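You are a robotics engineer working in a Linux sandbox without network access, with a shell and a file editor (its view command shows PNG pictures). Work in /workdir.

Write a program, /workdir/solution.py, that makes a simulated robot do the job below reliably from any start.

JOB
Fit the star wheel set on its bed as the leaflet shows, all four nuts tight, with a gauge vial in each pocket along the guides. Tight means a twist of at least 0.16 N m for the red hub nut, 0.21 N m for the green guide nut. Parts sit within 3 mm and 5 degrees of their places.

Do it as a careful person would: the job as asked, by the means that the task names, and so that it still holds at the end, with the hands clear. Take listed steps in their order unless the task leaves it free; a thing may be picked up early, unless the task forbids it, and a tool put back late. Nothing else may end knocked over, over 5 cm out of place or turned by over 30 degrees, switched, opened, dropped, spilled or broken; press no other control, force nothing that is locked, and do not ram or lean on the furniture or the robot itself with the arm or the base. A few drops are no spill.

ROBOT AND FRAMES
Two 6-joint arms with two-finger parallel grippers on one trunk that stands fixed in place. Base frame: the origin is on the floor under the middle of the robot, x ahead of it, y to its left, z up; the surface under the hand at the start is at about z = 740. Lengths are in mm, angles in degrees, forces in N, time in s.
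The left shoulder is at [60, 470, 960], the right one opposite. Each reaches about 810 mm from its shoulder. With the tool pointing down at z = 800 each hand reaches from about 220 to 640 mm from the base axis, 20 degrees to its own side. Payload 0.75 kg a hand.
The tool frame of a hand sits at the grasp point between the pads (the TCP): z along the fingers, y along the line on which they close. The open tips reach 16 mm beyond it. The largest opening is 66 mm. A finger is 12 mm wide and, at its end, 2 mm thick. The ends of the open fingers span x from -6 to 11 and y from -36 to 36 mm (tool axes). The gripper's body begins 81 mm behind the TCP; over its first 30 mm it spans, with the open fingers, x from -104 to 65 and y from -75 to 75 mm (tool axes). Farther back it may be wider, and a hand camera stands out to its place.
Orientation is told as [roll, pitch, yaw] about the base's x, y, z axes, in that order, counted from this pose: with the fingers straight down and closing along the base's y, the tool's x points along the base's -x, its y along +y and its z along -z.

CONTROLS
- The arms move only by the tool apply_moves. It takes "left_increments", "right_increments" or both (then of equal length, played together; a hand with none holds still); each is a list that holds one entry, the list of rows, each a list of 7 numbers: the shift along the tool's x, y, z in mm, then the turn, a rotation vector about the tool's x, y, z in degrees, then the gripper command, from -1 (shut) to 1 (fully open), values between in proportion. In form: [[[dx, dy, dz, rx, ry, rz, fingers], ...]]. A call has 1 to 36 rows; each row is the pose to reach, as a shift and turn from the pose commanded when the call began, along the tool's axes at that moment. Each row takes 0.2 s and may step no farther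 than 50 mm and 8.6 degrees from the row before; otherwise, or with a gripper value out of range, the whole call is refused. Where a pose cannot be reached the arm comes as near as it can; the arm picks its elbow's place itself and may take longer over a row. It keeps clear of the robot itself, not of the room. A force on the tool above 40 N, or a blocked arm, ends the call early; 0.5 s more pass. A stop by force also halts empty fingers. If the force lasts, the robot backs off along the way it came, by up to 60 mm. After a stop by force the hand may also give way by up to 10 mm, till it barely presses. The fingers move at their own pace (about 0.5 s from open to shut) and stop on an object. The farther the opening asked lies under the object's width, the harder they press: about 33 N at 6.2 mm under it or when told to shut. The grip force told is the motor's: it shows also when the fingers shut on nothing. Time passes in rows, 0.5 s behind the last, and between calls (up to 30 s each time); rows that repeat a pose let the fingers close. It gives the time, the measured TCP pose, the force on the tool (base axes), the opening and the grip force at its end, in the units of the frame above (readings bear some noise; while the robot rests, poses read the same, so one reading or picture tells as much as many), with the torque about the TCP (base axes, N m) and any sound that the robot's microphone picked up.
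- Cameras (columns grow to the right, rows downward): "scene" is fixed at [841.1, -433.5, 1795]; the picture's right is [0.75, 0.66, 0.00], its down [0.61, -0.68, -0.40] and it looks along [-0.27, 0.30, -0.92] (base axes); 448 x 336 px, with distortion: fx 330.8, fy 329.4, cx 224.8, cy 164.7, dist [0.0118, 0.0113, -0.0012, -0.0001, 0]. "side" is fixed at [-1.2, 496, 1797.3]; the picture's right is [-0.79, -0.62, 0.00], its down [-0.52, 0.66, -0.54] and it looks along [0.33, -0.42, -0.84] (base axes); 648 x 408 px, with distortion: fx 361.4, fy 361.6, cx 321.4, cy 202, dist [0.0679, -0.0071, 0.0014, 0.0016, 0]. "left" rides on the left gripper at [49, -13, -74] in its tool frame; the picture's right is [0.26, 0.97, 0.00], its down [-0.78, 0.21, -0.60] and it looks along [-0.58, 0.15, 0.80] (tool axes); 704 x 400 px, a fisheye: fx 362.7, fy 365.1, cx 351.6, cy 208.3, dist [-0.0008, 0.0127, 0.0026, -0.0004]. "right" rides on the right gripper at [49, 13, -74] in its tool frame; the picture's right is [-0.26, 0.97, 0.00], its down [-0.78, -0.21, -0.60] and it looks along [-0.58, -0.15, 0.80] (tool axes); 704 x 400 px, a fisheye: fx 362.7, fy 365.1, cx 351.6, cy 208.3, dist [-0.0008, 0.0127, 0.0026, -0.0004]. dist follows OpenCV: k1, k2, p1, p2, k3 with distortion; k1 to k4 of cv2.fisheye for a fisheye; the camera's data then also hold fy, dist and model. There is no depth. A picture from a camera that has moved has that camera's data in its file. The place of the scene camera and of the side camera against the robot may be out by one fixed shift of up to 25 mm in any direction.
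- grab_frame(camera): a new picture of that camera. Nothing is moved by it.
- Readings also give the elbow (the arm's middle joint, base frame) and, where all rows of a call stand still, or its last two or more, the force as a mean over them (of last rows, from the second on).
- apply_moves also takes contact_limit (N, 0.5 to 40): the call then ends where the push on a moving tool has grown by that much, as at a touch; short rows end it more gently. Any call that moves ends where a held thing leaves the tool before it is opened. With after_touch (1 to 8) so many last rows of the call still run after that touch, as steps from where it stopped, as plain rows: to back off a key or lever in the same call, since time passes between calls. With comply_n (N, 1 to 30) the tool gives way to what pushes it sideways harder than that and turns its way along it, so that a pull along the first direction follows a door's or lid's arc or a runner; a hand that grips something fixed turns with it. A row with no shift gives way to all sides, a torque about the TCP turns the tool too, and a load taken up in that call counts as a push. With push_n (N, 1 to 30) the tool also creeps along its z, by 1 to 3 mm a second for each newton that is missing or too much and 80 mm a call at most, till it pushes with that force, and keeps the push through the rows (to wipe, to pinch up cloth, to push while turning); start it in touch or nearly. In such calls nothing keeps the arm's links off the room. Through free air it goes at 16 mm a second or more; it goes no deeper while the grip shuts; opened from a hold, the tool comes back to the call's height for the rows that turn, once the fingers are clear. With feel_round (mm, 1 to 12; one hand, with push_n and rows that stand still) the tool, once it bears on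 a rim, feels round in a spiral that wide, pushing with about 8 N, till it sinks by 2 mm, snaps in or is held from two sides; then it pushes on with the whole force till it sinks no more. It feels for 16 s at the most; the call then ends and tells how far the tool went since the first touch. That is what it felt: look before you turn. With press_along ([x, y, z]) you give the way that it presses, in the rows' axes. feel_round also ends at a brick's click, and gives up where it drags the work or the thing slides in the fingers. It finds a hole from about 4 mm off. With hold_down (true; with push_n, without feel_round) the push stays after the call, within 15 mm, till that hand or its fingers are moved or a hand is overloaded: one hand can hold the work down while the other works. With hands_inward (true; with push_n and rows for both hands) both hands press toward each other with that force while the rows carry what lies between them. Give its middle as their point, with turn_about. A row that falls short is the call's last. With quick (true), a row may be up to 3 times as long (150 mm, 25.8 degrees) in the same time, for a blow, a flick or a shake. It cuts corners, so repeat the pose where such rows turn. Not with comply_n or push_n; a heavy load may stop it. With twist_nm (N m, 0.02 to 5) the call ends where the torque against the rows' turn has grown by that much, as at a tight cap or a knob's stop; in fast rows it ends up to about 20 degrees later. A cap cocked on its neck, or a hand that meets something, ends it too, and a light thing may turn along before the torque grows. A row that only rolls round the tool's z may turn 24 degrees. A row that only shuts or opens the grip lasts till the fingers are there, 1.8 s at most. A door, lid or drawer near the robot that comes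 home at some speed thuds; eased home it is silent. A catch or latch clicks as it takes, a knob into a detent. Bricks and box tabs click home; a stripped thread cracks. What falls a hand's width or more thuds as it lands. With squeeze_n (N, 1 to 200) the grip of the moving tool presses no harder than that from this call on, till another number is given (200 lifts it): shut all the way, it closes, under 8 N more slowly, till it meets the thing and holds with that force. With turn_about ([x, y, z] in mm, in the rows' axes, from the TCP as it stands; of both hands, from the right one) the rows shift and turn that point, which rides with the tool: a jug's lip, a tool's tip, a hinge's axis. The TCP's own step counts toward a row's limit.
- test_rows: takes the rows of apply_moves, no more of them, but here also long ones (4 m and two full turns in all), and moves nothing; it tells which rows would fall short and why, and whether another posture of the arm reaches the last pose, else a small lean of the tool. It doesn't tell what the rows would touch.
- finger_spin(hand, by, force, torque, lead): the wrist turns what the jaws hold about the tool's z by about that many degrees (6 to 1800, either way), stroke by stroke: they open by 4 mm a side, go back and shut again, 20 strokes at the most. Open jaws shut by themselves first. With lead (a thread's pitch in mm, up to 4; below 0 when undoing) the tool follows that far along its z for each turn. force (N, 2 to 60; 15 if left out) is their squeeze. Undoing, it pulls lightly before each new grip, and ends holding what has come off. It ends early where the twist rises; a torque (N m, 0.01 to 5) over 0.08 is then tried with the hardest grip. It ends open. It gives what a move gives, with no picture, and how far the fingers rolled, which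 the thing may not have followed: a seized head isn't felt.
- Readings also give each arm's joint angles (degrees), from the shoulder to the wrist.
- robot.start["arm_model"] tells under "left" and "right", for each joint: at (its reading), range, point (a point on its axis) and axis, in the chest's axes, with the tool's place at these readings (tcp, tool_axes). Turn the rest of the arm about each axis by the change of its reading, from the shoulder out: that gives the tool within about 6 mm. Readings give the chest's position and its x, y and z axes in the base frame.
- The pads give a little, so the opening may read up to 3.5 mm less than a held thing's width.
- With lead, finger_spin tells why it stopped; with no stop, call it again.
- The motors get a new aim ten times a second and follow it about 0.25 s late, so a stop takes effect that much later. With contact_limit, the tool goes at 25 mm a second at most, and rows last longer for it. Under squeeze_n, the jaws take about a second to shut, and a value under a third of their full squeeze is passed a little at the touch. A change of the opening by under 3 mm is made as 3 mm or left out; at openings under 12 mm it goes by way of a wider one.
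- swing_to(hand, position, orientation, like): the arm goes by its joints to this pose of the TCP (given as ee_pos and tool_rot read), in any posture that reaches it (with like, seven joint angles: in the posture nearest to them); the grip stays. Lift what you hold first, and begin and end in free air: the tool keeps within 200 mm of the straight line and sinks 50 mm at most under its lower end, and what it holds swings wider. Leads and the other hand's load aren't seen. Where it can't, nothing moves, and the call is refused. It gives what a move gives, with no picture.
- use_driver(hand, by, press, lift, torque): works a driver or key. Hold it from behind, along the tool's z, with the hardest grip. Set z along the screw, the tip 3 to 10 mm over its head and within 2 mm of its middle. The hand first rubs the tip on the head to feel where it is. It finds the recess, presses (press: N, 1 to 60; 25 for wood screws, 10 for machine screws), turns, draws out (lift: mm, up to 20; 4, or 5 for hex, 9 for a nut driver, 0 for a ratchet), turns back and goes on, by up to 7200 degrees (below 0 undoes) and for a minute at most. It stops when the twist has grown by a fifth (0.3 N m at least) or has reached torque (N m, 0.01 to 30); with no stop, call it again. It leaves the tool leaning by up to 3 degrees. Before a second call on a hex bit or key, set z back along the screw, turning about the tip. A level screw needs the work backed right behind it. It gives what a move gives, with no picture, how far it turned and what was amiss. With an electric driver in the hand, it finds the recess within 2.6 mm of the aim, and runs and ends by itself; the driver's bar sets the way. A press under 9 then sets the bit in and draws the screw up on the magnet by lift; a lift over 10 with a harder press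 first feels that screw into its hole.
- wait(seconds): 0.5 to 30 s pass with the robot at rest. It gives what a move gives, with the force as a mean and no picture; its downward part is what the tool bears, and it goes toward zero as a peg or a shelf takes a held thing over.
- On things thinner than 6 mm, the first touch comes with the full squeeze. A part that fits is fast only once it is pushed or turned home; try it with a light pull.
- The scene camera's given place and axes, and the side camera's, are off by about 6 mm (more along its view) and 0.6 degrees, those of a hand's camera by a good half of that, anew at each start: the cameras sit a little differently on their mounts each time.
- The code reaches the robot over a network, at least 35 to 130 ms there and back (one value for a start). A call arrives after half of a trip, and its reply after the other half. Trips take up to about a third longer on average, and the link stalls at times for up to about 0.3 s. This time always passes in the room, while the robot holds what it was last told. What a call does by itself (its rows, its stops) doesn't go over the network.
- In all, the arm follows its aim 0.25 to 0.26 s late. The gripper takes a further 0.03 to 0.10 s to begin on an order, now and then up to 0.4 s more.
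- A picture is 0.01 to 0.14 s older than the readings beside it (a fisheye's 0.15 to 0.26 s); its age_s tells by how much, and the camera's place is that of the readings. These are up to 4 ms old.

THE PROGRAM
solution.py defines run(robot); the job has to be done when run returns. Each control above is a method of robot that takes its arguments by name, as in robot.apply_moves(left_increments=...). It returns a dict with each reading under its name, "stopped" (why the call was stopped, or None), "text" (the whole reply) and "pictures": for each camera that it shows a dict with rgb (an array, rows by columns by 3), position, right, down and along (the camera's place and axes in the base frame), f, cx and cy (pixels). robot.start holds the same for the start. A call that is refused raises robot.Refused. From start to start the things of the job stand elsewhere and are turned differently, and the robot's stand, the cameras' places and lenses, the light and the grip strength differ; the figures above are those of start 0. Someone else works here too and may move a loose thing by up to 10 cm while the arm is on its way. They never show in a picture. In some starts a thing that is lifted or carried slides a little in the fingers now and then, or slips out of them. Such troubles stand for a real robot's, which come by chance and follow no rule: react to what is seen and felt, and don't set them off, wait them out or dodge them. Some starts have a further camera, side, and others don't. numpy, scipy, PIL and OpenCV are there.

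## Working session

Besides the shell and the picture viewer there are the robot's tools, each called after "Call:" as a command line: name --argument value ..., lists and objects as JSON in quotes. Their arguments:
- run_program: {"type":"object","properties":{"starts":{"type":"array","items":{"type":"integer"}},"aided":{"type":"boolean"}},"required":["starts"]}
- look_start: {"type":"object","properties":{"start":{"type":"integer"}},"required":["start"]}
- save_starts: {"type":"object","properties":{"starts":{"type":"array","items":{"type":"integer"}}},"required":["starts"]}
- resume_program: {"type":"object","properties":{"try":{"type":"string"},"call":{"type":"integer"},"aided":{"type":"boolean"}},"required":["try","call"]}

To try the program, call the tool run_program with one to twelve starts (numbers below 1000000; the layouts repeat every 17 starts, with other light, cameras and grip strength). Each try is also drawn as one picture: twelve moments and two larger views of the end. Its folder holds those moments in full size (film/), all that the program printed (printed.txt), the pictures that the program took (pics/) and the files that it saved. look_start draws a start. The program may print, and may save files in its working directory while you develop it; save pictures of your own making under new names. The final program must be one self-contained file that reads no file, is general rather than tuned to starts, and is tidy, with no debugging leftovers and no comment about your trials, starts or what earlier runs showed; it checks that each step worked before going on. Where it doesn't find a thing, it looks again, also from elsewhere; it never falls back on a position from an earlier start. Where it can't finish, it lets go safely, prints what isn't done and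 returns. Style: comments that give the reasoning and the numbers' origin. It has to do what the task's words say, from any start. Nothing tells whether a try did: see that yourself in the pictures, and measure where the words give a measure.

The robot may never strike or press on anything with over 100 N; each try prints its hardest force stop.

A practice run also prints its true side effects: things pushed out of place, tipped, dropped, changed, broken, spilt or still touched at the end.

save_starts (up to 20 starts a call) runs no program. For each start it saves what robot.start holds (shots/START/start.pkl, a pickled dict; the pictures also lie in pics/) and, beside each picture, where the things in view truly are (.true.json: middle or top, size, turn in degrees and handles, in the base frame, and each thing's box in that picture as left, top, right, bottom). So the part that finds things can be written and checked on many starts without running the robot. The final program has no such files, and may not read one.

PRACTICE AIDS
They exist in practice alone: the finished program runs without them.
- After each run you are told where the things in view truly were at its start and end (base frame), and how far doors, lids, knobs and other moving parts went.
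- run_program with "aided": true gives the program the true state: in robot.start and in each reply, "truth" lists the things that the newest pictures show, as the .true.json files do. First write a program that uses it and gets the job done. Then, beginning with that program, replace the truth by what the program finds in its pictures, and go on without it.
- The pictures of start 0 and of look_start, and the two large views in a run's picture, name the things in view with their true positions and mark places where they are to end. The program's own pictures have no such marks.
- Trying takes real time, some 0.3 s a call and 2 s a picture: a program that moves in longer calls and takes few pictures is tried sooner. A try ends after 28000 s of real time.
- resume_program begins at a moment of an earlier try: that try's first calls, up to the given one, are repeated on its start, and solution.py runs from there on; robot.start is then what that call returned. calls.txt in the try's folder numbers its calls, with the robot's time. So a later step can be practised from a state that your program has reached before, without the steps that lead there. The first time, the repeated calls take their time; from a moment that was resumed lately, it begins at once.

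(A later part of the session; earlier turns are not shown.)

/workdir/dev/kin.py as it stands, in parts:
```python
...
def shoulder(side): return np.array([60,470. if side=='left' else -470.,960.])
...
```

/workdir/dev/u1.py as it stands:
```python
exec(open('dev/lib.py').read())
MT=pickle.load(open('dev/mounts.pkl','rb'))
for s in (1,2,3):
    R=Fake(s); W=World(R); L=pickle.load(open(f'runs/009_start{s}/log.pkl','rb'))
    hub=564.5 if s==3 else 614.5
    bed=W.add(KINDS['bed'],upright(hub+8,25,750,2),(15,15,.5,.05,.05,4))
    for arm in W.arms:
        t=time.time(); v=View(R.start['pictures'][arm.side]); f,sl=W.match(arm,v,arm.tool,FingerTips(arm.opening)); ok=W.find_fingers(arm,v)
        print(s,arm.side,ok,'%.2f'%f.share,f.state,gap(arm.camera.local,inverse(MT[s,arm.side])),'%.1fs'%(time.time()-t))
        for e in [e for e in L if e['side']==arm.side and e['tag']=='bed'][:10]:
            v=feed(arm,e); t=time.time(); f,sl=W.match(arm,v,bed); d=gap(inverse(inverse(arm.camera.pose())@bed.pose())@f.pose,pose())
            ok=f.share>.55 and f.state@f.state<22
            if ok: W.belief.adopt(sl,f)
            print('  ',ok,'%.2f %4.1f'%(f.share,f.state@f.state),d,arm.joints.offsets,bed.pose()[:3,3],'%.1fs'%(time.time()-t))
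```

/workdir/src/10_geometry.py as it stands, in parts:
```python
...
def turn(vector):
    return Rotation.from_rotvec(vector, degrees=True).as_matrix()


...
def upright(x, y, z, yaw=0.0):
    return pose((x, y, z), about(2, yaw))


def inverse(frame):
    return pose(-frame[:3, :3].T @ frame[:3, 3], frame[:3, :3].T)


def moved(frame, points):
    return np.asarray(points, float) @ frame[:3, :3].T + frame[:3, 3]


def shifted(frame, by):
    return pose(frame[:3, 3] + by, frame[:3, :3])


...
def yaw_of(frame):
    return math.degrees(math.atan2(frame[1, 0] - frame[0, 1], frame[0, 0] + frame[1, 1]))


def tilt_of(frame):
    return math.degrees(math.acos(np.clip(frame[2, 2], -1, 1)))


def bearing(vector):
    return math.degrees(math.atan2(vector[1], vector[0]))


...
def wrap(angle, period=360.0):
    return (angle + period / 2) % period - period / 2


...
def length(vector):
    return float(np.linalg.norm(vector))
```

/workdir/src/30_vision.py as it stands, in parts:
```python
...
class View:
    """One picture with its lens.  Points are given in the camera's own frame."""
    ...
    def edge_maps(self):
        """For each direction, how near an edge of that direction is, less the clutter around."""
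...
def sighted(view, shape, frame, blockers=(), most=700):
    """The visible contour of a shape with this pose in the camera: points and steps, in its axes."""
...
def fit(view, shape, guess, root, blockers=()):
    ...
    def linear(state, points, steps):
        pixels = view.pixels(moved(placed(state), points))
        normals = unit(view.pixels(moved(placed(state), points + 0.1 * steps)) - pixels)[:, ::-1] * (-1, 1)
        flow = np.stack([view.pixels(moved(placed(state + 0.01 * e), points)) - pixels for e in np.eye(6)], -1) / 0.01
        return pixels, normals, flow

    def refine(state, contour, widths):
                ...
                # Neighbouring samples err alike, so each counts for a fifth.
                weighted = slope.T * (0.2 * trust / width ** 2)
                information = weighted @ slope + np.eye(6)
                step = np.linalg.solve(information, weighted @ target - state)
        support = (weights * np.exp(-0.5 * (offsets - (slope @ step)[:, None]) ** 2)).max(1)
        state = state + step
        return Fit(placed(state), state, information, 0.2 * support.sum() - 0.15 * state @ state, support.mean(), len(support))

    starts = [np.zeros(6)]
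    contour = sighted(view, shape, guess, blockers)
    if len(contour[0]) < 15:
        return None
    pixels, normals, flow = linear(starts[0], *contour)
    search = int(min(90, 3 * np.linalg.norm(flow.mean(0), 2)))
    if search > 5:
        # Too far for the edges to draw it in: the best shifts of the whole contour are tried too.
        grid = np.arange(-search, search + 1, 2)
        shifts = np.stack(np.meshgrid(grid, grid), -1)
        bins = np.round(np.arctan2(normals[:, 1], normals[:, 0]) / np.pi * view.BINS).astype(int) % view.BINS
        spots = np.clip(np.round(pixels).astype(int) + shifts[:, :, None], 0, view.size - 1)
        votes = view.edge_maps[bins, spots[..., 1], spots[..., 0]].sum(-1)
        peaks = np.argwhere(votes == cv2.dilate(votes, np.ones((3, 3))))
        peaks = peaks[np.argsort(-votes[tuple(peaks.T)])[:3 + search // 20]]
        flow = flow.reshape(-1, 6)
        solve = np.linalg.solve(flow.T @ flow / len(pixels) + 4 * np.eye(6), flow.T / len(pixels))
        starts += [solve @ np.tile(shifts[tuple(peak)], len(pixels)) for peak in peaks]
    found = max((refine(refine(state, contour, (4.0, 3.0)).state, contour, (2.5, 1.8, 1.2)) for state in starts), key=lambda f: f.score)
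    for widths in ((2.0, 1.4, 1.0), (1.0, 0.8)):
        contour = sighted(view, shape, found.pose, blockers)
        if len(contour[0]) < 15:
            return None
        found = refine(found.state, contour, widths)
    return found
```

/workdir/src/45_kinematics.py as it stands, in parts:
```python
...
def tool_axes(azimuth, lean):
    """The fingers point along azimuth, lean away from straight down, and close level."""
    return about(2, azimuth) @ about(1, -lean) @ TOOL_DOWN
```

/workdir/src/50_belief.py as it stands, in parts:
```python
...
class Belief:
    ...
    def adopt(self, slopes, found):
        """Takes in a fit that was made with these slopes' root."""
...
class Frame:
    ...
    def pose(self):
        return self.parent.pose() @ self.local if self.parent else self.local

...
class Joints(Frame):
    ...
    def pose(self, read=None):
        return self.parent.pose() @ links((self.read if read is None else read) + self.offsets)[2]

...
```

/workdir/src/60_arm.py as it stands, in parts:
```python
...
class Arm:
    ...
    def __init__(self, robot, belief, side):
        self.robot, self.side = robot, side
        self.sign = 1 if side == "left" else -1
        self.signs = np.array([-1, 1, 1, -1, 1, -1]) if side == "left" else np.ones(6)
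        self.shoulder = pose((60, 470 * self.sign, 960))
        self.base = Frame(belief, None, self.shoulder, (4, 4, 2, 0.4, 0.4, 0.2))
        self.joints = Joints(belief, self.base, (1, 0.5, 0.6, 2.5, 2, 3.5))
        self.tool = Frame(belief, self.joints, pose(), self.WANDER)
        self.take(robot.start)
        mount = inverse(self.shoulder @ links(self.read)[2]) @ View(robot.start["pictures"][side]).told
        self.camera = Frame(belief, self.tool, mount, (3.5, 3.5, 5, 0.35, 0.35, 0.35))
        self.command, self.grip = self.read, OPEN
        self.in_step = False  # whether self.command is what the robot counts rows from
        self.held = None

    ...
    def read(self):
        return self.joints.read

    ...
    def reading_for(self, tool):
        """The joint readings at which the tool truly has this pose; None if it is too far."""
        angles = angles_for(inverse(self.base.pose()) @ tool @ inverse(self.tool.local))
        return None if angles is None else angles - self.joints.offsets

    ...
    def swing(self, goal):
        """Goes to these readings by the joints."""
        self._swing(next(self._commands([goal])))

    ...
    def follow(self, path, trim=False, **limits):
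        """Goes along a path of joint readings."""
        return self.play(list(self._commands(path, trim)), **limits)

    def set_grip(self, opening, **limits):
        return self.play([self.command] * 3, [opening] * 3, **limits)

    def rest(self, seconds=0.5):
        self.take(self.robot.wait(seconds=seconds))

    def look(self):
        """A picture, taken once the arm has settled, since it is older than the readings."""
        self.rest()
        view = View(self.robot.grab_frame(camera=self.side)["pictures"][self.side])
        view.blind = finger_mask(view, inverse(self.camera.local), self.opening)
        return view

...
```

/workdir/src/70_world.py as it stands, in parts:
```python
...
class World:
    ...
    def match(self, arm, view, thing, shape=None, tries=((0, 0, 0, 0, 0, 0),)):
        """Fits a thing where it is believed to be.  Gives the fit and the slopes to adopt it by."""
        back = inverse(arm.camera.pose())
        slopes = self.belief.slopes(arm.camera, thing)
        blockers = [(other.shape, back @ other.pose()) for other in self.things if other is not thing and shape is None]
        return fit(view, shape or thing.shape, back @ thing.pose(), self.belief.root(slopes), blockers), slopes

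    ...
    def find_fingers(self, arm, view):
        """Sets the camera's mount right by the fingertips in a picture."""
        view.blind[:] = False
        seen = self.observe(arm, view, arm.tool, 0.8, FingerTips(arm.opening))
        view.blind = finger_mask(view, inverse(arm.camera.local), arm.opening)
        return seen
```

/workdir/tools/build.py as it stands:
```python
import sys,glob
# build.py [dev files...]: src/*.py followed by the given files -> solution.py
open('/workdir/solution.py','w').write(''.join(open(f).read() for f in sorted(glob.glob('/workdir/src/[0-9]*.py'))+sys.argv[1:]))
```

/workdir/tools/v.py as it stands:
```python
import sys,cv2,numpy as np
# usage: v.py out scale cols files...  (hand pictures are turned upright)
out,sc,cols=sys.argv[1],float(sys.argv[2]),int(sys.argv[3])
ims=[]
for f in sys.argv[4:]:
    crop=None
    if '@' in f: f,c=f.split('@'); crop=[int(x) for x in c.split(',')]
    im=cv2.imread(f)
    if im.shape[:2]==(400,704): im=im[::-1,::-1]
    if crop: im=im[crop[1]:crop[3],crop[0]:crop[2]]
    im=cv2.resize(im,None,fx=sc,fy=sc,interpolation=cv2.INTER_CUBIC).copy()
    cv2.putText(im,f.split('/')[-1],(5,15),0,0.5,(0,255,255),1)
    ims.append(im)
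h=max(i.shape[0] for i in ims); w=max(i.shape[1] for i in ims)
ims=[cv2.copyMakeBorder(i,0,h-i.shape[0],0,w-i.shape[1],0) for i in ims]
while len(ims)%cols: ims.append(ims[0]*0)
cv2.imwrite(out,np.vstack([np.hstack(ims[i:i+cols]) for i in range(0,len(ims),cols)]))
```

```bash
cd /workdir; python - <<'E'
s=open('src/30_vision.py').read()
a=s.index("    starts = [np.zeros(6)]\n"); b=s.index("    found = max((refine(refine")
s=s[:a]+'''    def voted(state, contour):
        """The states near this one that shift the whole contour onto the most edges."""
        pixels, normals, flow = linear(state, *contour)
        search = int(min(90, 3 * np.linalg.norm(flow.mean(0), 2)))
        if search <= 5:
            return [state]
        grid = np.arange(-search, search + 1, 2)
        shifts = np.stack(np.meshgrid(grid, grid), -1)
        bins = np.round(np.arctan2(normals[:, 1], normals[:, 0]) / np.pi * view.BINS).astype(int) % view.BINS
        spots = np.clip(np.round(pixels).astype(int) + shifts[:, :, None], 0, view.size - 1)
        votes = view.edge_maps[bins, spots[..., 1], spots[..., 0]].sum(-1)
        peaks = np.argwhere(votes == cv2.dilate(votes, np.ones((3, 3))))
        peaks = peaks[np.argsort(-votes[tuple(peaks.T)])[:3 + search // 30]]
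        flow = flow.reshape(-1, 6)
        solve = np.linalg.solve(flow.T @ flow / len(pixels) + 4 * np.eye(6), flow.T / len(pixels))
        return [state] + [state + solve @ np.tile(shifts[tuple(peak)], len(pixels)) for peak in peaks]

    contour = sighted(view, shape, guess, blockers, 300)
    if len(contour[0]) < 15:
        return None
    # Edges draw a contour in from about 4 pixels.  Where the doubt turns or swells it by more,
    # the search begins on both sides as well.
    _, normals, flow = linear(np.zeros(6), *contour)
    _, sizes, ways = np.linalg.svd(((flow - flow.mean(0)) * normals[..., None]).sum(1) / len(flow) ** 0.5, full_matrices=False)
    seeds = [np.zeros(6)] + [side * way for size, way in zip(sizes[:2], ways) if size > 2.5 for side in (-1.3, 1.3)]
    starts = [start for seed in seeds for start in voted(seed, contour)]
'''+s[b:]
open('src/30_vision.py','w').write(s)
E
python dev/u1.py | grep -v "^   True 0.[67].* 0.1s"; head -20 runs/010_start1/calls.txt; tail -5 runs/010_start1/out.txt
```

```text
1 left True 0.98 [1.31 0.56 0.35 0.08 0.26 0.53] [ 0.03 -0.11  0.08 -0.04 -0.03 -0.02] 0.6s
   True 0.72  1.8 [-13.78   5.52  -3.27   0.06   1.13  -4.53] [ 0.1   0.05 -0.03  0.86 -1.08 -0.73] [618.03  31.89 750.01] 0.9s
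1 right True 0.99 [-0.13  1.39  0.8   0.05 -0.63 -0.53] [-0.01 -0.05  0.04 -0.02 -0.01 -0.01] 0.6s
   True 0.62  2.6 [-11.79  -2.5    2.25   0.11   0.37  -0.62] [-0.34  0.22 -0.07  0.4  -0.36 -0.99] [618.86  28.94 750.08] 0.7s
   True 0.65  0.8 [ 0.54  0.04  0.5   0.03  0.07 -0.04] [-0.4   0.26 -0.17  0.53 -0.32 -1.24] [619.37  29.33 750.09] 0.2s
   True 0.62  1.2 [ 0.11  0.18 -0.31  0.13 -0.04 -0.02] [-0.48  0.11 -0.17  0.57  0.05 -1.27] [619.43  29.12 750.14] 0.0s
   True 0.69  1.6 [-0.56 -0.58 -0.4  -0.03 -0.05 -0.16] [-0.53 -0.01  0.07  0.63  0.05 -1.37] [619.1   28.61 750.16] 0.0s
   True 0.77  0.6 [-0.   -0.1   0.08  0.01 -0.06  0.12] [-0.54 -0.04  0.09  0.62  0.04 -1.36] [619.16  28.54 750.16] 0.0s
   True 0.75  0.8 [ 0.1   0.12 -0.28  0.04 -0.07  0.03] [-0.56 -0.05  0.1   0.59  0.04 -1.4 ] [619.22  28.47 750.15] 0.0s
2 left True 0.98 [ 0.09 -0.75  0.86  0.07  1.    0.72] [-0.15  0.08  0.33  0.04  0.01  0.  ] 1.0s
   True 0.76  4.1 [-6.22  6.8   6.25 -4.32  1.14  3.39] [-0.18  0.07  0.04  2.45  1.79  3.41] [612.74  37.73 749.99] 0.9s
   True 0.76  1.2 [-0.27  0.65 -0.47  0.02 -0.04  0.16] [ 0.31  0.   -0.13  2.61  1.87  4.21] [615.71  40.56 749.99] 0.0s
   True 0.77  0.8 [ 0.04 -0.29  0.49 -0.03 -0.15 -0.05] [ 0.29 -0.01 -0.12  2.59  1.87  4.22] [615.43  40.31 749.98] 0.0s
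   True 0.79  1.5 [ 1.1   0.83  0.77  0.06 -0.18  0.15] [ 0.33 -0.   -0.05  2.68  1.82  4.14] [615.9   41.07 749.97] 0.0s
2 right True 0.99 [ 0.29 -0.2  -0.15  0.28  0.05  0.38] [-0.02 -0.16 -0.09 -0.09  0.03 -0.04] 0.6s
   True 0.72  3.3 [-6.51 -0.9   7.84 -1.1  -2.5   1.72] [-0.29  0.04 -0.07  2.26  1.01  1.08] [608.99  33.85 749.96] 0.5s
   True 0.79  4.4 [-2.36  4.55 -2.36  0.37  0.33  0.67] [ 0.16 -0.07 -0.16  0.79  1.59  2.83] [607.65  33.25 749.99] 0.2s
   True 0.76  1.9 [ 0.78 -0.35  0.39 -0.06 -0.13  0.03] [ 0.27 -0.05 -0.23  0.75  1.63  3.05] [607.33  33.23 749.98] 0.0s
   True 0.78  1.1 [ 0.17  0.06  0.71 -0.08 -0.17 -0.01] [ 0.22 -0.09 -0.18  0.81  1.58  2.96] [607.43  33.23 749.98] 0.0s
   True 0.79  2.4 [-0.44 -0.36 -0.31 -0.05 -0.18  0.03] [ 0.12 -0.17 -0.23  0.65  1.67  2.76] [608.15  33.4  750.  ] 0.0s
   True 0.79  1.6 [-0.18  0.12  0.71 -0.02 -0.19  0.05] [ 0.07 -0.18 -0.22  0.71  1.69  2.68] [608.26  33.41 750.01] 0.0s
   True 0.79  0.9 [-0.11 -0.35 -0.16 -0.05 -0.05 -0.08] [ 0.06 -0.19 -0.23  0.69  1.68  2.63] [608.36  33.51 750.01] 0.0s
3 left True 0.99 [-1.28  0.01  1.06  0.43 -0.2   0.79] [-0.1  -0.08  0.27 -0.03 -0.01 -0.07] 0.6s
   True 0.67  2.7 [-17.96   7.25  -9.78   3.09  -0.03  -4.8 ] [ 0.2   0.14  0.04 -1.93 -2.19 -2.23] [569.87  24.3  750.04] 0.8s
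   True 0.65  0.9 [-0.01 -0.29 -0.04 -0.02  0.12 -0.06] [ 0.51  0.04  0.05 -2.74 -1.78 -0.5 ] [567.69  24.72 750.07] 0.0s
   True 0.75  0.9 [ 0.22 -0.63 -0.15 -0.11  0.02 -0.04] [ 0.53  0.07 -0.16 -2.69 -1.51 -0.72] [568.6   24.92 750.11] 0.0s
   True 0.77  0.8 [-0.39 -0.19  0.37 -0.03 -0.03 -0.05] [ 0.54  0.08 -0.2  -2.74 -1.45 -0.61] [568.29  24.65 750.12] 0.0s
   True 0.77  1.1 [-0.55 -0.36 -0.13 -0.06  0.04 -0.1 ] [ 0.53  0.11 -0.29 -2.74 -1.32 -0.58] [568.11  24.47 750.13] 0.0s
   True 0.80  0.5 [-0.18 -0.02  0.25 -0.07 -0.04 -0.08] [ 0.52  0.11 -0.35 -2.75 -1.25 -0.51] [567.83  24.18 750.14] 0.1s
   True 0.77  0.7 [-0.03 -0.39  0.1  -0.13 -0.09 -0.08] [ 0.52  0.11 -0.37 -2.77 -1.2  -0.44] [567.7   24.17 750.13] 0.0s
3 right True 0.98 [-0.95 -0.05 -0.64  1.25  0.04 -1.16] [ 0.03 -0.08  0.   -0.02 -0.03 -0.01] 0.5s
   True 0.71  2.9 [-6.6  11.59  5.4  -0.86 -2.36  2.37] [-1.    0.09  0.13  1.82  0.91  0.87] [564.89  24.41 750.14] 0.7s
   True 0.77  3.6 [ 1.42  1.17  0.11  0.22 -0.11  0.15] [-0.66  0.1  -0.17  1.36  1.31  1.76] [564.19  25.12 750.17] 0.2s
   True 0.78  0.1 [-0.01  0.14  0.06  0.01  0.03  0.02] [-0.65  0.11 -0.18  1.38  1.32  1.78] [564.16  25.19 750.17] 0.0s
   True 0.80  1.0 [ 0.11  0.46  0.36  0.11 -0.05  0.04] [-0.71  0.09 -0.24  1.15  1.49  1.78] [564.48  25.01 750.19] 0.0s
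   True 0.76  0.7 [ 0.11  0.07  0.23  0.02 -0.13  0.08] [-0.75  0.09 -0.28  1.18  1.53  1.71] [564.66  25.03 750.19] 0.0s
   True 0.72  0.6 [ 0.03  0.4   0.45  0.05 -0.    0.06] [-0.77  0.09 -0.28  1.23  1.56  1.65] [564.72  25.   750.19] 0.0s
   True 0.69  0.4 [-0.21 -0.03  0.03  0.08  0.05  0.03] [-0.84  0.14 -0.43  1.24  1.61  1.44] [565.38  25.45 750.21] 0.0s
1 1.4 s swing_to
2 3.1 s swing_to
3 4.1 s swing_to
4 5.1 s wait
5 6.2 s wait
6 7.3 s wait
7 8.1 s apply_moves
8 8.9 s apply_moves
9 9.7 s apply_moves
10 10.5 s apply_moves
11 11.3 s apply_moves
12 12.1 s apply_moves
13 13.9 s apply_moves
14 15.7 s apply_moves
15 17.5 s apply_moves
16 19.3 s apply_moves
17 20.1 s swing_to
18 20.9 s swing_to
19 21.6 s swing_to
20 22.4 s swing_to
right_elbow: [69.0, -468.1, 1266.1]
left joints allow a turn about the tool's z of: [170.0, -170.0]
chest position: [0.1, -0.2, 959.9]
chest axes: [[1.0, 0.0, 0.0], [0.0, 1.0, 0.0], [0.0, 0.0, 1.0]]
dict_keys(['stopped', 't', 'left_ee_pos', 'left_tool_rot', 'left_wrist_force', 'left_torque', 'left_width', 'left_gripper_force', 'left_joint angles', 'left_elbow', 'left hand out of reach, approached as far as the arm can', 'right_ee_pos', 'right_tool_rot', 'right_wrist_force', 'right_torque', 'right_width', 'right_gripper_force', 'right_joint angles', 'right_elbow', "left joints allow a turn about the tool's z of", 'chest position', 'chest axes'])
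```

```bash
cd /workdir; cat > dev/h.py <<'E'


# ======== development harness ========
import sys,pickle,io,base64,time,traceback,zlib
np.set_printoptions(precision=2,suppress=True,linewidth=220)
OUT=open('out.txt','w',buffering=1)
def say(*a): print(*a,file=OUT)
class Proxy:
    def __init__(s,r,n=0): s.r=r; s.n=n; s.start=r.start; s.Refused=r.Refused; s.last=r.start; s.truth=r.start.get('truth'); s.t=r.start.get('t',0)
    def __getattr__(s,k):
        f=getattr(s.r,k)
        def g(**kw):
            s.n+=1; r=f(**kw); s.last=r; s.truth=r.get('truth',s.truth); s.t=r.get('t',s.t)
            for key in r:
                if 'sound' in key or 'hear' in key: say('  SOUND',s.n,key,r[key])
            if r.get('stopped'): say('  STOP',s.n,r['stopped'])
            return r
        return g
NAMES={'star wheel':'wheel','curved guide':'guide','gauge vial':'vial','red hub nut':'red nut','green guide nut':'green nut','post spacer':'spacer','shaft collar':'collar'}
def tp(t):
    W=upright(*t['centre'][:2],t['foot_top_z'][0],t['yaw'])
    return W@upright(0,0,0,90)@pose((-42.2,0,0)) if t['name']=='curved guide' else W@upright(0,0,0,30) if 'nut' in t['name'] else W
def truths(robot):
    T=robot.truth or []
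    return [t for t in (T['things'] if isinstance(T,dict) else T) if t['name'] in NAMES]
def tnear(W,thing):
    T=[t for t in truths(W.robot) if NAMES[t['name']]==thing.kind.name]
    if not T: return None
    t=min(T,key=lambda t:length(tp(t)[:3,3]-thing.pose()[:3,3])); return (t['centre'],t['foot_top_z'],t['yaw'],t['tilt'])
def snap(W,arm,view,tag,sc=1.5):
    im=cv2.resize(view.rgb[...,::-1],None,fx=sc,fy=sc,interpolation=cv2.INTER_CUBIC).copy(); back=inverse(arm.camera.pose())
    th=[(t.shape,back@t.pose()) for t in W.things]
    for k,(s,f) in enumerate(th):
        p,_=sighted(view,s,f,[t for j,t in enumerate(th) if j!=k and length(t[1][:3,3]-f[:3,3])<200],400)
        if len(p):
            for u,v in view.pixels(moved(f,p))[::2]: cv2.circle(im,(int(((u+.5)*sc-.5)*16),int(((v+.5)*sc-.5)*16)),10,(255,0,255),-1,cv2.LINE_AA,4)
    cv2.imwrite(f's{W.robot.n:04d}_{tag}.jpg',im[::-1,::-1],[cv2.IMWRITE_JPEG_QUALITY,88])
def _named():
    d={'kind:'+k:v for k,v in KINDS.items()}; d.update({'shape:'+k:v.shape for k,v in KINDS.items()}); return d
def checkpoint(W,name,extra=None):
    W.arms[0].rest(); ids={id(v):k for k,v in _named().items()}; ids[id(W.robot)]='robot'
    class P(pickle.Pickler):
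        def persistent_id(s,o): return 'class:'+o.__name__ if isinstance(o,type) and globals().get(o.__name__) is o and o.__module__==World.__module__ else ids.get(id(o))
        def reducer_override(s,o):
            if type(o).__module__==World.__module__ and not isinstance(o,type):
                return (tuple.__new__,(type(o),tuple(o))) if isinstance(o,tuple) else (object.__new__,(type(o),),o.__dict__)
            return NotImplemented
    b=io.BytesIO(); P(b).dump((W,extra)); open(f'ck_{name}_{W.robot.n}.txt','w').write(f"\nCK=({W.robot.n},'{base64.b64encode(zlib.compress(b.getvalue())).decode()}')\n"); say('checkpoint',name,W.robot.n)
def restore(robot):
    P=Proxy(robot,CK[0]); d=_named(); d['robot']=P
    class U(pickle.Unpickler):
        def persistent_load(s,k): return globals()[k[6:]] if k.startswith('class:') else d[k]
    return U(io.BytesIO(zlib.decompress(base64.b64decode(CK[1])))).load()
def guarded(f):
    def run(robot):
        try: f(robot)
        except Exception: say(traceback.format_exc()); print(traceback.format_exc()[-400:])
    return run
E
cat > dev/x0.py <<'E'

def az(arm,p): return bearing(np.asarray(p)-arm.shoulder[:3,3])
def tool_for(point,target,azimuth,lean):
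    return pose(target,tool_axes(azimuth,lean))@pose(-np.asarray(point,float))
def line(arm,goal,step=15):
    now=arm.tool.pose(); d=gap(goal,now); n=1+int(max(length(d[:3])/step,length(d[3:])/4))
    return [arm.reading_for(pose(now[:3,3]+d[:3]*k/n,turn(d[3:]*k/n)@now[:3,:3])) for k in range(1,n+1)]
def st(arm,m=''): say(f'{m:10s} n={arm.robot.n} t={arm.robot.t:.0f} q',arm.read,'lag',arm.command-arm.read,'tcp',arm.tool.pose()[:3,3],'f',arm.force,'tq',arm.torque,'w',arm.opening)
def see(W,arm,things,tag,least=.5):
    v=arm.look(); o=[]
    for t in things:
        f,sl=W.match(arm,v,t)
        if f is None: o.append(f'{t.kind.name}:none'); continue
        d=gap(inverse(inverse(arm.camera.pose())@t.pose())@f.pose,pose()); ok=f.share>least and f.state@f.state<22
        o.append(f'{t.kind.name}:{ok} {f.share:.2f} n{f.seen} chi{f.state@f.state:.1f} {d}')
        if ok: W.belief.adopt(sl,f)
    say('  see',W.robot.n,tag,' | '.join(o)); snap(W,arm,v,tag); return v
def begin(robot,hub=614.5,sides=(0,1)):
    W=World(Proxy(robot)); W.bed=W.add(KINDS['bed'],upright(hub,30,750,0),(1,1,.3,.05,.05,.3))
    for t in truths(W.robot): W.add(KINDS[NAMES[t['name']]],tp(t),(1.5,1.5,.3,.1,.1,2))
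    for arm in W.arms: say('fingers',W.find_fingers(arm,View(robot.start['pictures'][arm.side])))
    for arm in W.arms: arm.swing(arm.reading_for(tool_for((0,0,0),(330,440*arm.sign,980),0,10)))
    for k in sides:
        arm=W.arms[k]; c=W.bed.pose()[:3,3]
        for da,lean,d in ((0,35,170),(-25,40,150),(25,30,150),(0,45,120)):
            arm.swing(arm.reading_for(tool_for((10,0,d),c+(-20,0,20),az(arm,c)+da,lean))); see(W,arm,[W.bed],'bed')
        say(arm.joints.offsets)
        arm.swing(arm.reading_for(tool_for((0,0,0),(330,440*arm.sign,980),0,10)))
    return W
def near(W,name,p): return min((t for t in W.things if t.kind.name==name),key=lambda t:length(t.pose()[:2,3]-p[:2]))
E
cat > dev/x1.py <<'E'
@guarded
def run(robot):
    W=begin(robot); L,R=W.arms; checkpoint(W,'cal')
    # stiffness: press the shut fingertips on the table
    p=np.array([560,440,740.]); a=az(L,p)
    L.swing(L.reading_for(tool_for((8.3,0,15.3),p+(0,0,80),a,20))); L.set_grip(0)
    L.follow(line(L,tool_for((8.3,0,15.3),p+(0,0,6),a,20))); L.rest(); st(L,'hover')
    for z in (3,1,-1,-3,-6,-10,-15,-20,-25,-30,-20,-10,0,10,20):
        L.follow([L.reading_for(tool_for((8.3,0,15.3),p+(0,0,z),a,20))] if z>=1 or 1 else []); L.rest(); st(L,f'z{z}'); say('     tip',moved(L.tool.pose(),(8.3,0,15.3)))
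    L.follow(line(L,tool_for((8.3,0,15.3),p+(0,0,100),a,20)))
    # camera box: lean 80 (wrist bent back)
    p=np.array([640,480,740.]); a=az(L,p)
    L.swing(L.reading_for(tool_for((0,0,0),p+(0,0,100),a,80))); st(L,'lean80')
    for z in (80,70,62,58,55,52,49,46,43,40,37,34,31,28):
        g=tool_for((0,0,0),p+(0,0,z),a,80); L.follow([L.reading_for(g)]); L.rest(); st(L,f'z{z}'); say('     err',gap(L.tool.pose(),g))
        if L.tool.pose()[2,3]-g[2,3]>7: break
    for c in ('scene','side','left'): W.robot.grab_frame(camera=c)
    L.follow(line(L,tool_for((0,0,0),p+(0,0,100),a,80))); st(L,'up')
E
python tools/build.py dev/h.py dev/x0.py dev/x1.py
```

```text
(no output)
```

Call:
run_program --starts '[0]' --aided true

```text
start 0: the program ran to its end; ended at 100 s after 92 calls; force stops 3, the hardest at 50 N; side effects: none; picture: runs/012_start0/film.png
truly, at the start (base frame, mm): shaft collar middle [287.0, -154.0, 746.0], turned 94.0 degrees; star wheel middle [683.0, -195.0, 751.0], turned -70.0 degrees; curved guide middle [414.0, 450.0, 745.0], turned -73.0 degrees; star wheel middle [649.0, -406.0, 751.0], turned 135.0 degrees; curved guide middle [684.0, 322.0, 745.0], turned -122.0 degrees; post spacer middle [333.0, -308.0, 746.0], turned -112.0 degrees; post spacer middle [429.0, -203.0, 746.0], turned -170.0 degrees; post spacer middle [556.0, -228.0, 746.0], turned -33.0 degrees; gauge vial middle [427.0, 144.0, 771.0], turned 156.0 degrees; gauge vial middle [460.0, 27.0, 771.0], turned 142.0 degrees; gauge vial middle [404.0, -92.0, 771.0], turned -32.0 degrees; gauge vial middle [460.0, -133.0, 771.0], turned 108.0 degrees; red hub nut middle [516.0, -287.0, 753.0], turned -178.0 degrees; green guide nut middle [465.0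, 196.0, 753.0], turned -85.0 degrees; green guide nut middle [503.0, 301.0, 753.0], turned 154.0 degrees; green guide nut middle [407.0, 260.0, 753.0], turned 110.0 degrees
truly, at the end (base frame, mm): shaft collar middle [287.0, -154.0, 746.0], turned 94.0 degrees; star wheel middle [683.0, -195.0, 751.0], turned -70.0 degrees; curved guide middle [414.0, 450.0, 745.0], turned -73.0 degrees; star wheel middle [649.0, -406.0, 751.0], turned 135.0 degrees; curved guide middle [684.0, 322.0, 745.0], turned -122.0 degrees; post spacer middle [333.0, -308.0, 746.0], turned -112.0 degrees; post spacer middle [429.0, -203.0, 746.0], turned -170.0 degrees; post spacer middle [556.0, -228.0, 746.0], turned -33.0 degrees; gauge vial middle [427.0, 144.0, 771.0], turned 156.0 degrees; gauge vial middle [460.0, 27.0, 771.0], turned 142.0 degrees; gauge vial middle [404.0, -92.0, 771.0], turned -32.0 degrees; gauge vial middle [460.0, -133.0, 771.0], turned 108.0 degrees; red hub nut middle [516.0, -287.0, 753.0], turned -178.0 degrees; green guide nut middle [465.0, 196.0, 753.0], turned -85.0 degrees; green guide nut middle [503.0, 301.0, 753.0], turned 154.0 degrees; green guide nut middle [407.0, 260.0, 753.0], turned 110.0 degrees
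```

```bash
cd /workdir; cat runs/012_start0/out.txt; ls runs/012_start0 runs/012_start0/pics | tr '\n' ' '
```

```text
fingers True
fingers True
  see 5 bed bed:True 0.77 n784 chi11.1 [-4.38  2.43  3.13 -4.86  3.54  3.8 ]
  see 8 bed bed:True 0.75 n839 chi1.2 [ 1.66 -0.68  2.04 -0.36 -0.26 -0.05]
  see 11 bed bed:True 0.76 n820 chi1.7 [ 0.75 -0.6   1.47 -0.1  -0.13  0.03]
  see 14 bed bed:True 0.80 n949 chi1.1 [-0.62 -0.59  0.43 -0.1   0.05 -0.17]
[-1.52  0.31 -0.14  5.9   0.06  0.33]
  see 18 bed bed:True 0.75 n846 chi3.2 [ 2.06  3.94  7.72  0.16 -1.81  2.93]
  see 21 bed bed:True 0.75 n810 chi2.4 [-1.87  0.9  -2.   -0.    0.3   0.47]
  see 24 bed bed:True 0.74 n849 chi2.8 [ 1.87 -0.14 -0.03 -0.15 -0.1  -0.35]
  see 27 bed bed:True 0.71 n981 chi3.2 [ 0.28 -1.11  0.94 -0.1  -0.01 -0.09]
[ 0.25  0.26 -0.8  -1.51  2.12  4.22]
checkpoint cal 29
hover      n=33 t=42 q [-1.02 36.04 99.69 -7.72 24.07  1.98] lag [-0.17 -0.48  0.11  0.49 -0.36 -0.46] tcp [562.63 439.77 763.05] f [ 0.5 -0.1  1.8] tq [ 0.02  0.14 -0.03] w 0.0
z3         n=35 t=44 q [-1.04 36.32 99.71 -7.74 23.77  2.08] lag [-0.15 -0.36  0.1   0.45 -0.45 -0.54] tcp [562.51 439.59 760.87] f [0.2 0.3 1.9] tq [ 0.02  0.11 -0.05] w 0.0
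     tip [559.95 439.72 743.65]
z1         n=37 t=46 q [-1.02 36.56 99.78 -7.83 23.4   2.19] lag [-0.17 -0.33  0.03  0.52 -0.33 -0.64] tcp [562.39 439.68 758.85] f [0.6 0.4 1.5] tq [ 0.03  0.13 -0.02] w 0.0
     tip [559.85 439.81 741.63]
z-1        n=39 t=48 q [-1.05 36.92 99.29 -7.51 23.26  1.79] lag [-0.14 -0.42 -0.33  0.19 -0.45 -0.23] tcp [565.03 439.77 758.19] f [-2.7  0.4  1.3] tq [ 0.01  0.11 -0.02] w 0.0
     tip [562.57 439.91 740.96]
z-3        n=41 t=50 q [-1.16 37.14 99.63 -6.82 22.56  1.19] lag [-0.04 -0.36  0.1  -0.5   0.    0.37] tcp [564.1  439.89 755.48] f [ 1.2 -0.1  5.7] tq [-0.03  0.14  0.01] w 0.0
     tip [561.68 440.11 738.24]
z-6        n=43 t=52 q [-1.16 37.16 99.66 -6.83 22.44  1.25] lag [ 0.23  0.03  0.07 -0.85  0.12  0.75] tcp [564.2  439.86 755.28] f [-1.5  0.5 11.1] tq [ 0.04  0.18 -0.05] w 0.0
     tip [561.8  440.09 738.04]
z-10       n=45 t=54 q [-0.93 37.21 99.59 -8.27 22.48  2.73] lag [-0.    0.53 -0.75  0.56 -0.79 -0.69] tcp [564.44 439.94 755.13] f [-14.5   0.5  15.1] tq [ 0.02  0.28 -0.01] w 0.0
     tip [562.03 440.03 737.89]
z-15       n=47 t=55 q [-0.93 37.25 99.6  -8.31 22.36  2.8 ] lag [-0.28  1.2  -0.85  0.88 -1.29 -1.12] tcp [564.63 439.9  754.94] f [-22.6   1.5  23.9] tq [0.03 0.51 0.01] w 0.0
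     tip [562.25 440.   737.7 ]
  STOP 48 stopped in row 1 (left hand): the force on the tool passed its limit at 41 N (the readings are from after the stop); the commanded pose is now the measured one
z-20       n=49 t=58 q [-1.29 37.2  99.5  -8.29 22.28  2.62] lag [ 0.08  1.95 -0.85  0.82 -1.81 -0.9 ] tcp [565.61 436.73 755.91] f [-2.4 -1.9  1.3] tq [ 0.04 -0.11 -0.04] w 0.0
     tip [563.29 436.82 738.66]
  STOP 51 stopped in row 1 (left hand): the force on the tool passed its limit at 45 N (the readings are from after the stop); the commanded pose is now the measured one
z-25       n=52 t=61 q [-1.35 37.21 99.64 -7.89 21.59  1.9 ] lag [ 0.41  2.65 -1.11  0.38 -1.72 -0.13] tcp [566.77 436.69 755.95] f [ 5.7 -0.4 -0.6] tq [0.01 0.06 0.  ] w 0.0
     tip [564.61 436.77 738.68]
  STOP 54 stopped in row 1 (left hand): the force on the tool passed its limit at 50 N (the readings are from after the stop); the commanded pose is now the measured one
z-30       n=55 t=65 q [-1.32 37.18 99.72 -8.13 21.38  2.28] lag [ 0.37  3.4  -1.31  0.57 -2.09 -0.52] tcp [567.05 436.7  756.13] f [ 7.4 -0.6  0.4] tq [ 0.03  0.06 -0.03] w 0.0
     tip [564.94 436.77 738.86]
z-20       n=58 t=67 q [-1.34 37.39 99.63 -7.93 21.11  2.08] lag [ 0.4   1.76 -0.98  0.46 -0.64 -0.36] tcp [567.77 436.81 755.05] f [-21.2  -1.3  25.5] tq [-0.05  0.23  0.08] w 0.0
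     tip [565.7  436.9  737.77]
z-10       n=60 t=69 q [-1.36 37.39 99.28 -7.65 21.97  1.67] lag [ 0.42  0.36 -0.44  0.26  0.19 -0.03] tcp [567.48 436.9  755.67] f [-5.  -3.5  7. ] tq [-0.02 -0.11 -0.02] w 0.0
     tip [565.27 437.   738.4 ]
z0         n=62 t=71 q [ -0.83  36.28 100.08  -7.92  23.19   2.29] lag [-0.1  -2.31 -0.32  0.61  0.22 -0.66] tcp [562.01 441.31 760.17] f [ 4.1 -0.5 -2.7] tq [ 0.03 -0.1   0.03] w 0.0
     tip [559.52 441.42 742.94]
z10        n=64 t=73 q [-0.95 34.92 99.75 -7.34 24.77  1.87] lag [-0.23 -2.29 -0.72  0.1  -0.07 -0.38] tcp [563.72 440.72 771.79] f [-0.3  0.5 -3. ] tq [-0.02 -0.11  0.01] w 0.0
     tip [561.27 440.9  754.56]
z20        n=66 t=75 q [-0.98 33.79 99.58 -7.13 26.18  1.47] lag [-0.19 -2.49 -0.56 -0.11 -0.16 -0.05] tcp [563.86 440.61 780.79] f [ 0.5  0.7 -2.6] tq [-0.01 -0.14  0.03] w 0.0
     tip [561.37 440.78 763.56]
lean80     n=68 t=79 q [  3.36  41.88 110.57  -4.64 -52.71  -1.61] lag [ 0.18 -0.28  0.14 -0.   -0.51  0.23] tcp [640.49 479.19 841.45] f [1.2 0.9 2.2] tq [-0.02  0.14 -0.01] w 0.0
z80        n=70 t=81 q [  3.36  45.31 109.23  -5.19 -54.83  -0.72] lag [ 0.16 -0.3  -0.53  0.17 -0.6  -0.2 ] tcp [641.14 480.85 821.7 ] f [-3.2 -0.2  3. ] tq [ 0.    0.12 -0.04] w 0.0
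     err [ 1.14  0.85  1.7   0.25 -0.09  0.23]
z70        n=72 t=83 q [  3.37  47.06 108.5   -4.98 -55.91  -0.99] lag [ 0.15 -0.34 -0.48  0.27 -0.54 -0.3 ] tcp [641.34 480.38 811.74] f [-2.4 -0.1  2.3] tq [0.   0.15 0.  ] w 0.0
     err [ 1.34  0.38  1.74  0.06 -0.16  0.09]
z62        n=74 t=85 q [  3.42  48.47 107.92  -4.83 -56.72  -1.11] lag [ 0.1  -0.36 -0.5   0.11 -0.52 -0.18] tcp [641.21 480.47 803.51] f [-1.6 -0.4  2.6] tq [ 0.    0.12 -0.03] w 0.0
     err [ 1.21  0.47  1.51 -0.01 -0.14  0.01]
z58        n=76 t=87 q [  3.18  49.17 107.55  -5.21 -57.01  -1.11] lag [ 0.05 -0.37 -0.45  0.5  -0.6  -0.18] tcp [641.5  479.14 799.44] f [-2.7  1.5  2.9] tq [-0.02  0.14 -0.02] w 0.0
     err [ 1.5  -0.86  1.44 -0.17 -0.11  0.12]
z55        n=78 t=89 q [  3.31  49.72 107.46  -4.99 -57.54  -1.12] lag [ 0.19 -0.4  -0.36  0.24 -0.36 -0.17] tcp [640.7  479.77 796.1 ] f [-2.7 -0.2  2.5] tq [-0.02  0.17  0.05] w 0.0
     err [ 0.7  -0.23  1.1  -0.1  -0.16  0.05]
z52        n=80 t=91 q [  3.32  50.12 107.21  -4.98 -57.69  -1.12] lag [ 0.17 -0.28 -0.6   0.24 -0.48 -0.17] tcp [640.98 479.95 793.92] f [-3.2 -0.5  3. ] tq [-0.04  0.16  0.03] w 0.0
     err [ 0.98 -0.05  1.92 -0.09 -0.16  0.06]
z49        n=82 t=93 q [  3.33  50.65 106.9   -4.92 -57.91  -1.14] lag [ 0.16 -0.28 -0.54  0.17 -0.53 -0.15] tcp [641.25 479.82 790.99] f [-3.7  0.1  3.9] tq [0.   0.16 0.05] w 0.0
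     err [ 1.25 -0.18  1.99 -0.1  -0.17  0.  ]
z46        n=84 t=95 q [  3.42  51.15 106.67  -4.81 -58.21  -1.23] lag [ 0.07 -0.25 -0.57  0.06 -0.49 -0.06] tcp [641.24 480.38 788.3 ] f [-2.7 -0.2  2.9] tq [ 0.02  0.09 -0.02] w 0.0
     err [ 1.24  0.38  2.3  -0.14 -0.21 -0.  ]
z43        n=86 t=96 q [  3.3   51.55 106.44  -4.78 -58.71  -0.94] lag [-0.08 -0.13 -0.61  0.03 -0.26  0.11] tcp [641.56 479.08 787.09] f [-3.1  0.4  4.3] tq [-0.01  0.25 -0.05] w 0.0
     err [ 1.56 -0.92  4.09  0.16 -0.52 -0.2 ]
z40        n=88 t=98 q [  3.37  51.79 106.08  -4.5  -58.99  -1.13] lag [ 0.11  0.15 -0.52 -0.24 -0.23  0.3 ] tcp [642.92 479.09 787.53] f [-7.  -1.5 10.1] tq [-0.15  1.05  0.  ] w 0.0
     err [ 2.92 -0.91  7.53  0.07 -0.92 -0.35]
up         n=92 t=100 q [  3.61  41.9  110.37  -4.53 -52.81  -0.99] lag [-0.07 -2.7   0.34 -0.36  0.06  0.16] tcp [641.48 481.43 842.76] f [ 2.6 -0.2 -4. ] tq [-0.01 -0.1   0.04] w 0.0
runs/012_start0: calls.txt ck_cal_29.txt film film.png out.txt pics printed.txt s0005_bed.jpg s0008_bed.jpg s0011_bed.jpg s0014_bed.jpg s0018_bed.jpg s0021_bed.jpg s0024_bed.jpg s0027_bed.jpg solution.py  runs/012_start0/pics: 000_left.json 000_left.png 000_right.json 000_right.png 000_scene.json 000_scene.png 000_side.json 000_side.png 006_left.json 006_left.png 009_left.json 009_left.png 013_left.json 013_left.png 016_left.json 016_left.png 021_right.json 021_right.png 025_right.json 025_right.png 028_right.json 028_right.png 032_right.json 032_right.png 105_scene.json 105_scene.png 106_side.json 106_side.png 107_left.json 107_left.png 
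```

```bash
cd /workdir; sed -n '1,8p;26,32p;90,95p' runs/012_start0/calls.txt; python tools/v.py view/a.png 0.75 2 runs/012_start0/s0005_bed.jpg runs/012_start0/s0014_bed.jpg runs/012_start0/s0018_bed.jpg runs/012_start0/s0027_bed.jpg
```

```text
1 2.7 s swing_to
2 4.5 s swing_to
3 6.4 s swing_to
4 7.6 s wait
5 7.7 s grab_frame
6 9.9 s swing_to
7 11.0 s wait
8 11.1 s grab_frame
26 32.5 s wait
27 32.6 s grab_frame
28 34.7 s swing_to
29 35.8 s wait
30 37.6 s swing_to
31 39.2 s apply_moves
32 41.0 s apply_moves
90 98.6 s grab_frame
91 98.7 s grab_frame
92 100.1 s apply_moves
```

View /workdir/view/a.png

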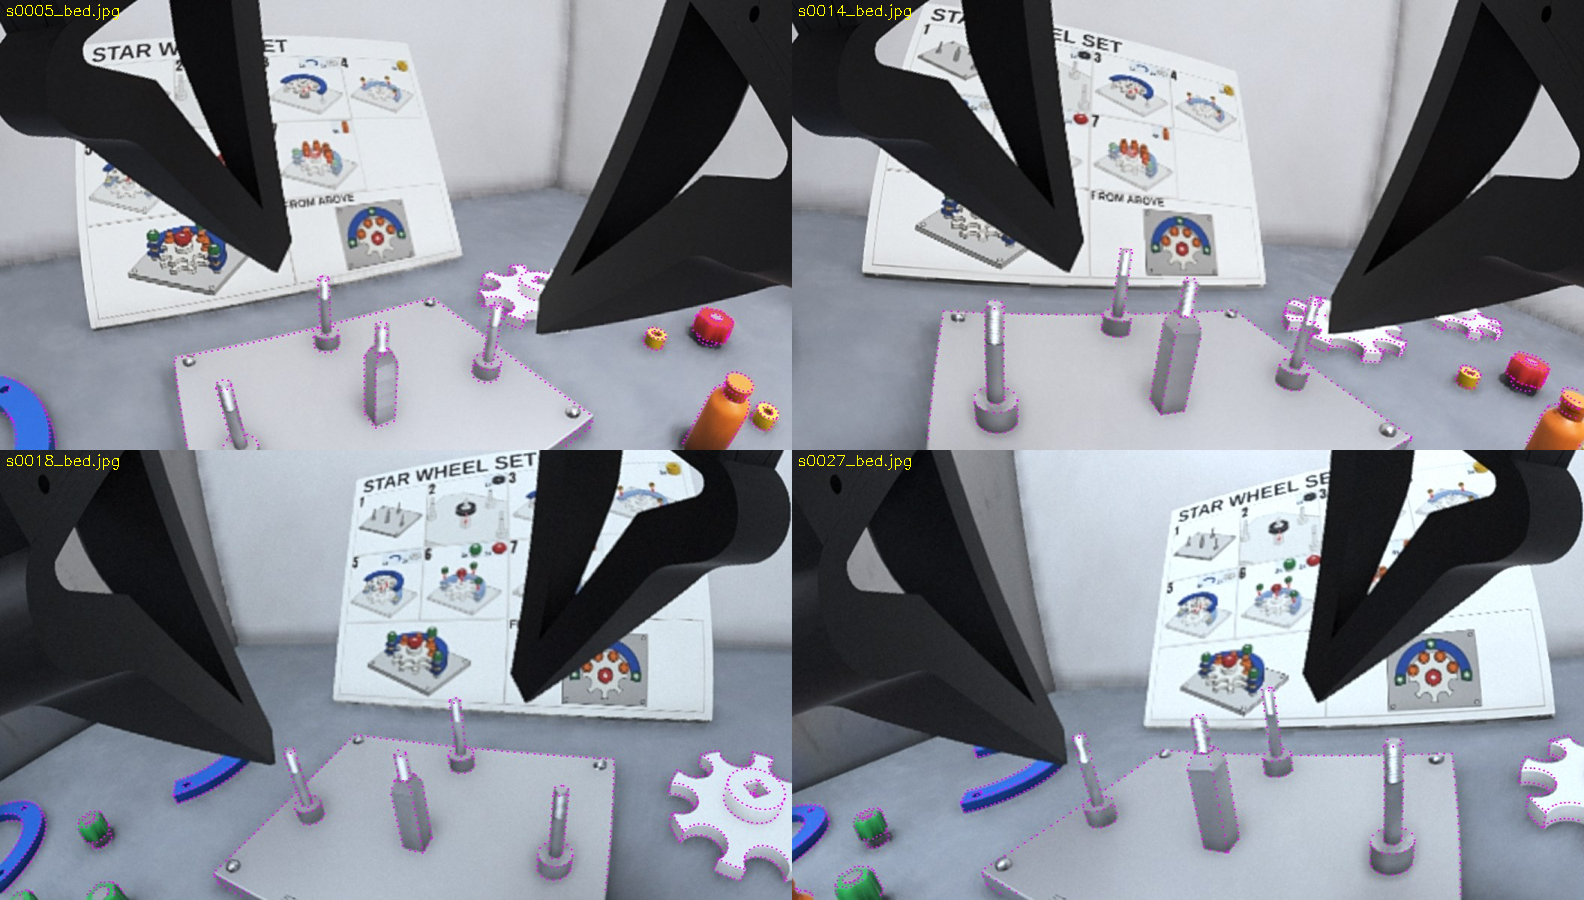

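```bash
cd /workdir; sed -i 's/(1, 0.5, 0.6, 2.5, 2, 3.5))/(1.1, 0.5, 0.6, 3.2, 2, 3.5))/' src/60_arm.py
cat >> dev/x0.py <<'E'
def go(arm,goal,**k):
    r=arm.follow(line(arm,goal),**k); arm.rest(); return r
def trim(arm,goalf,point,tol=.35,tries=4,ztol=1.):
    for k in range(tries):
        g=goalf(); e=moved(g,point)-moved(arm.tool.pose(),point)
        if length(e[:2])<tol and abs(e[2])<ztol: break
        arm.follow([arm.solve(g,point,arm.read,(.1,.5,.7,1,.15))],trim=True); arm.rest()
    g=goalf(); say('  trim',k,moved(arm.tool.pose(),point)-moved(g,point),gap(arm.tool.pose(),g)[3:])
PAD=np.array([3.3,0,10])
def pick(W,arm,t,spot,azim,lean,width,pad=PAD,wide=16,**k):
    g=lambda dz=0,back=0: tool_for(pad+back*Z,moved(t.pose(),spot)+(0,0,dz),azim(),lean)
    arm.swing(arm.reading_for(g(40,50))); see(W,arm,[t],'pre')
    arm.set_grip(min(66,width+wide)); go(arm,g(10,25)); see(W,arm,[t],'pre2')
    go(arm,g()); trim(arm,g,pad); st(arm,'at'); arm.set_grip(0,**k); arm.rest(); st(arm,'shut')
    t.put(arm.tool,t.pose(),(1.5,1,1.5,1,2,3)); arm.held=t
    go(arm,shifted(arm.tool.pose(),(0,0,40))); see(W,arm,[t],'held'); say('  hold',inverse(arm.tool.pose())@moved(t.pose(),spot).tolist().__add__([1]),'tilt',tilt_of(t.pose()),tnear(W,t))
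def carry_goal(arm,t,place): return place@inverse(t.local)
E
cat > dev/x2.py <<'E'
@guarded
def run(robot):
    W,_=restore(robot); L,R=W.arms; t=near(W,'green nut',(465,196)); a0=az(L,t.pose()[:3,3])
    pick(W,L,t,(0,0,17),lambda:a0+wrap(yaw_of(t.pose())-a0,60),28,26)
    post=lambda z:moved(W.bed.pose(),POSTS[1]+(0,0,z)); a=az(L,post(0))-30
    yaw=a+wrap(yaw_of(t.pose())-bearing(L.tool.pose()[:3,2]))
    g=lambda z,da=0:carry_goal(L,t,upright(*post(z),yaw+60+da))
    go(L,shifted(L.tool.pose(),(0,0,80))); L.swing(L.reading_for(g(110))); see(W,L,[W.bed,t],'over')
    go(L,g(66)); see(W,L,[W.bed,t],'over2'); foot=t.local[:3,3]
    trim(L,lambda:g(63),foot); see(W,L,[W.bed,t],'over3'); trim(L,lambda:g(62),foot)
    checkpoint(W,'nutover',(W.things.index(t),yaw))
    rel=lambda:(moved(inverse(W.bed.pose()),t.pose()[:3,3])-POSTS[1],tilt_of(t.pose()),yaw_of(t.pose()))
    for z in (60,58,56,54,52,50):
        L.follow([L.reading_for(g(z))]); L.rest(); st(L,f'z{z}'); say('     nut',*rel())
    see(W,L,[W.bed,t],'down'); say(tnear(W,t),*rel())
    for da in range(-10,-61,-10):
        L.follow([L.reading_for(g(52,da+5)),L.reading_for(g(52,da))]); L.rest(); st(L,f'da{da}'); say('     nut',*rel())
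    see(W,L,[W.bed,t],'turned'); say(tnear(W,t),*rel())
    L.set_grip(45); t.put(None,t.pose(),(1,1,2,2,2,5)); see(W,L,[W.bed,t],'open'); say(tnear(W,t),*rel())
    go(L,L.tool.pose()@pose((0,0,-40))); see(W,L,[W.bed,t],'back'); say(tnear(W,t),*rel())
    checkpoint(W,'nuton',(W.things.index(t),yaw))
E
python tools/build.py dev/h.py runs/012_start0/ck_cal_29.txt dev/x0.py dev/x2.py
```

```text
(no output)
```

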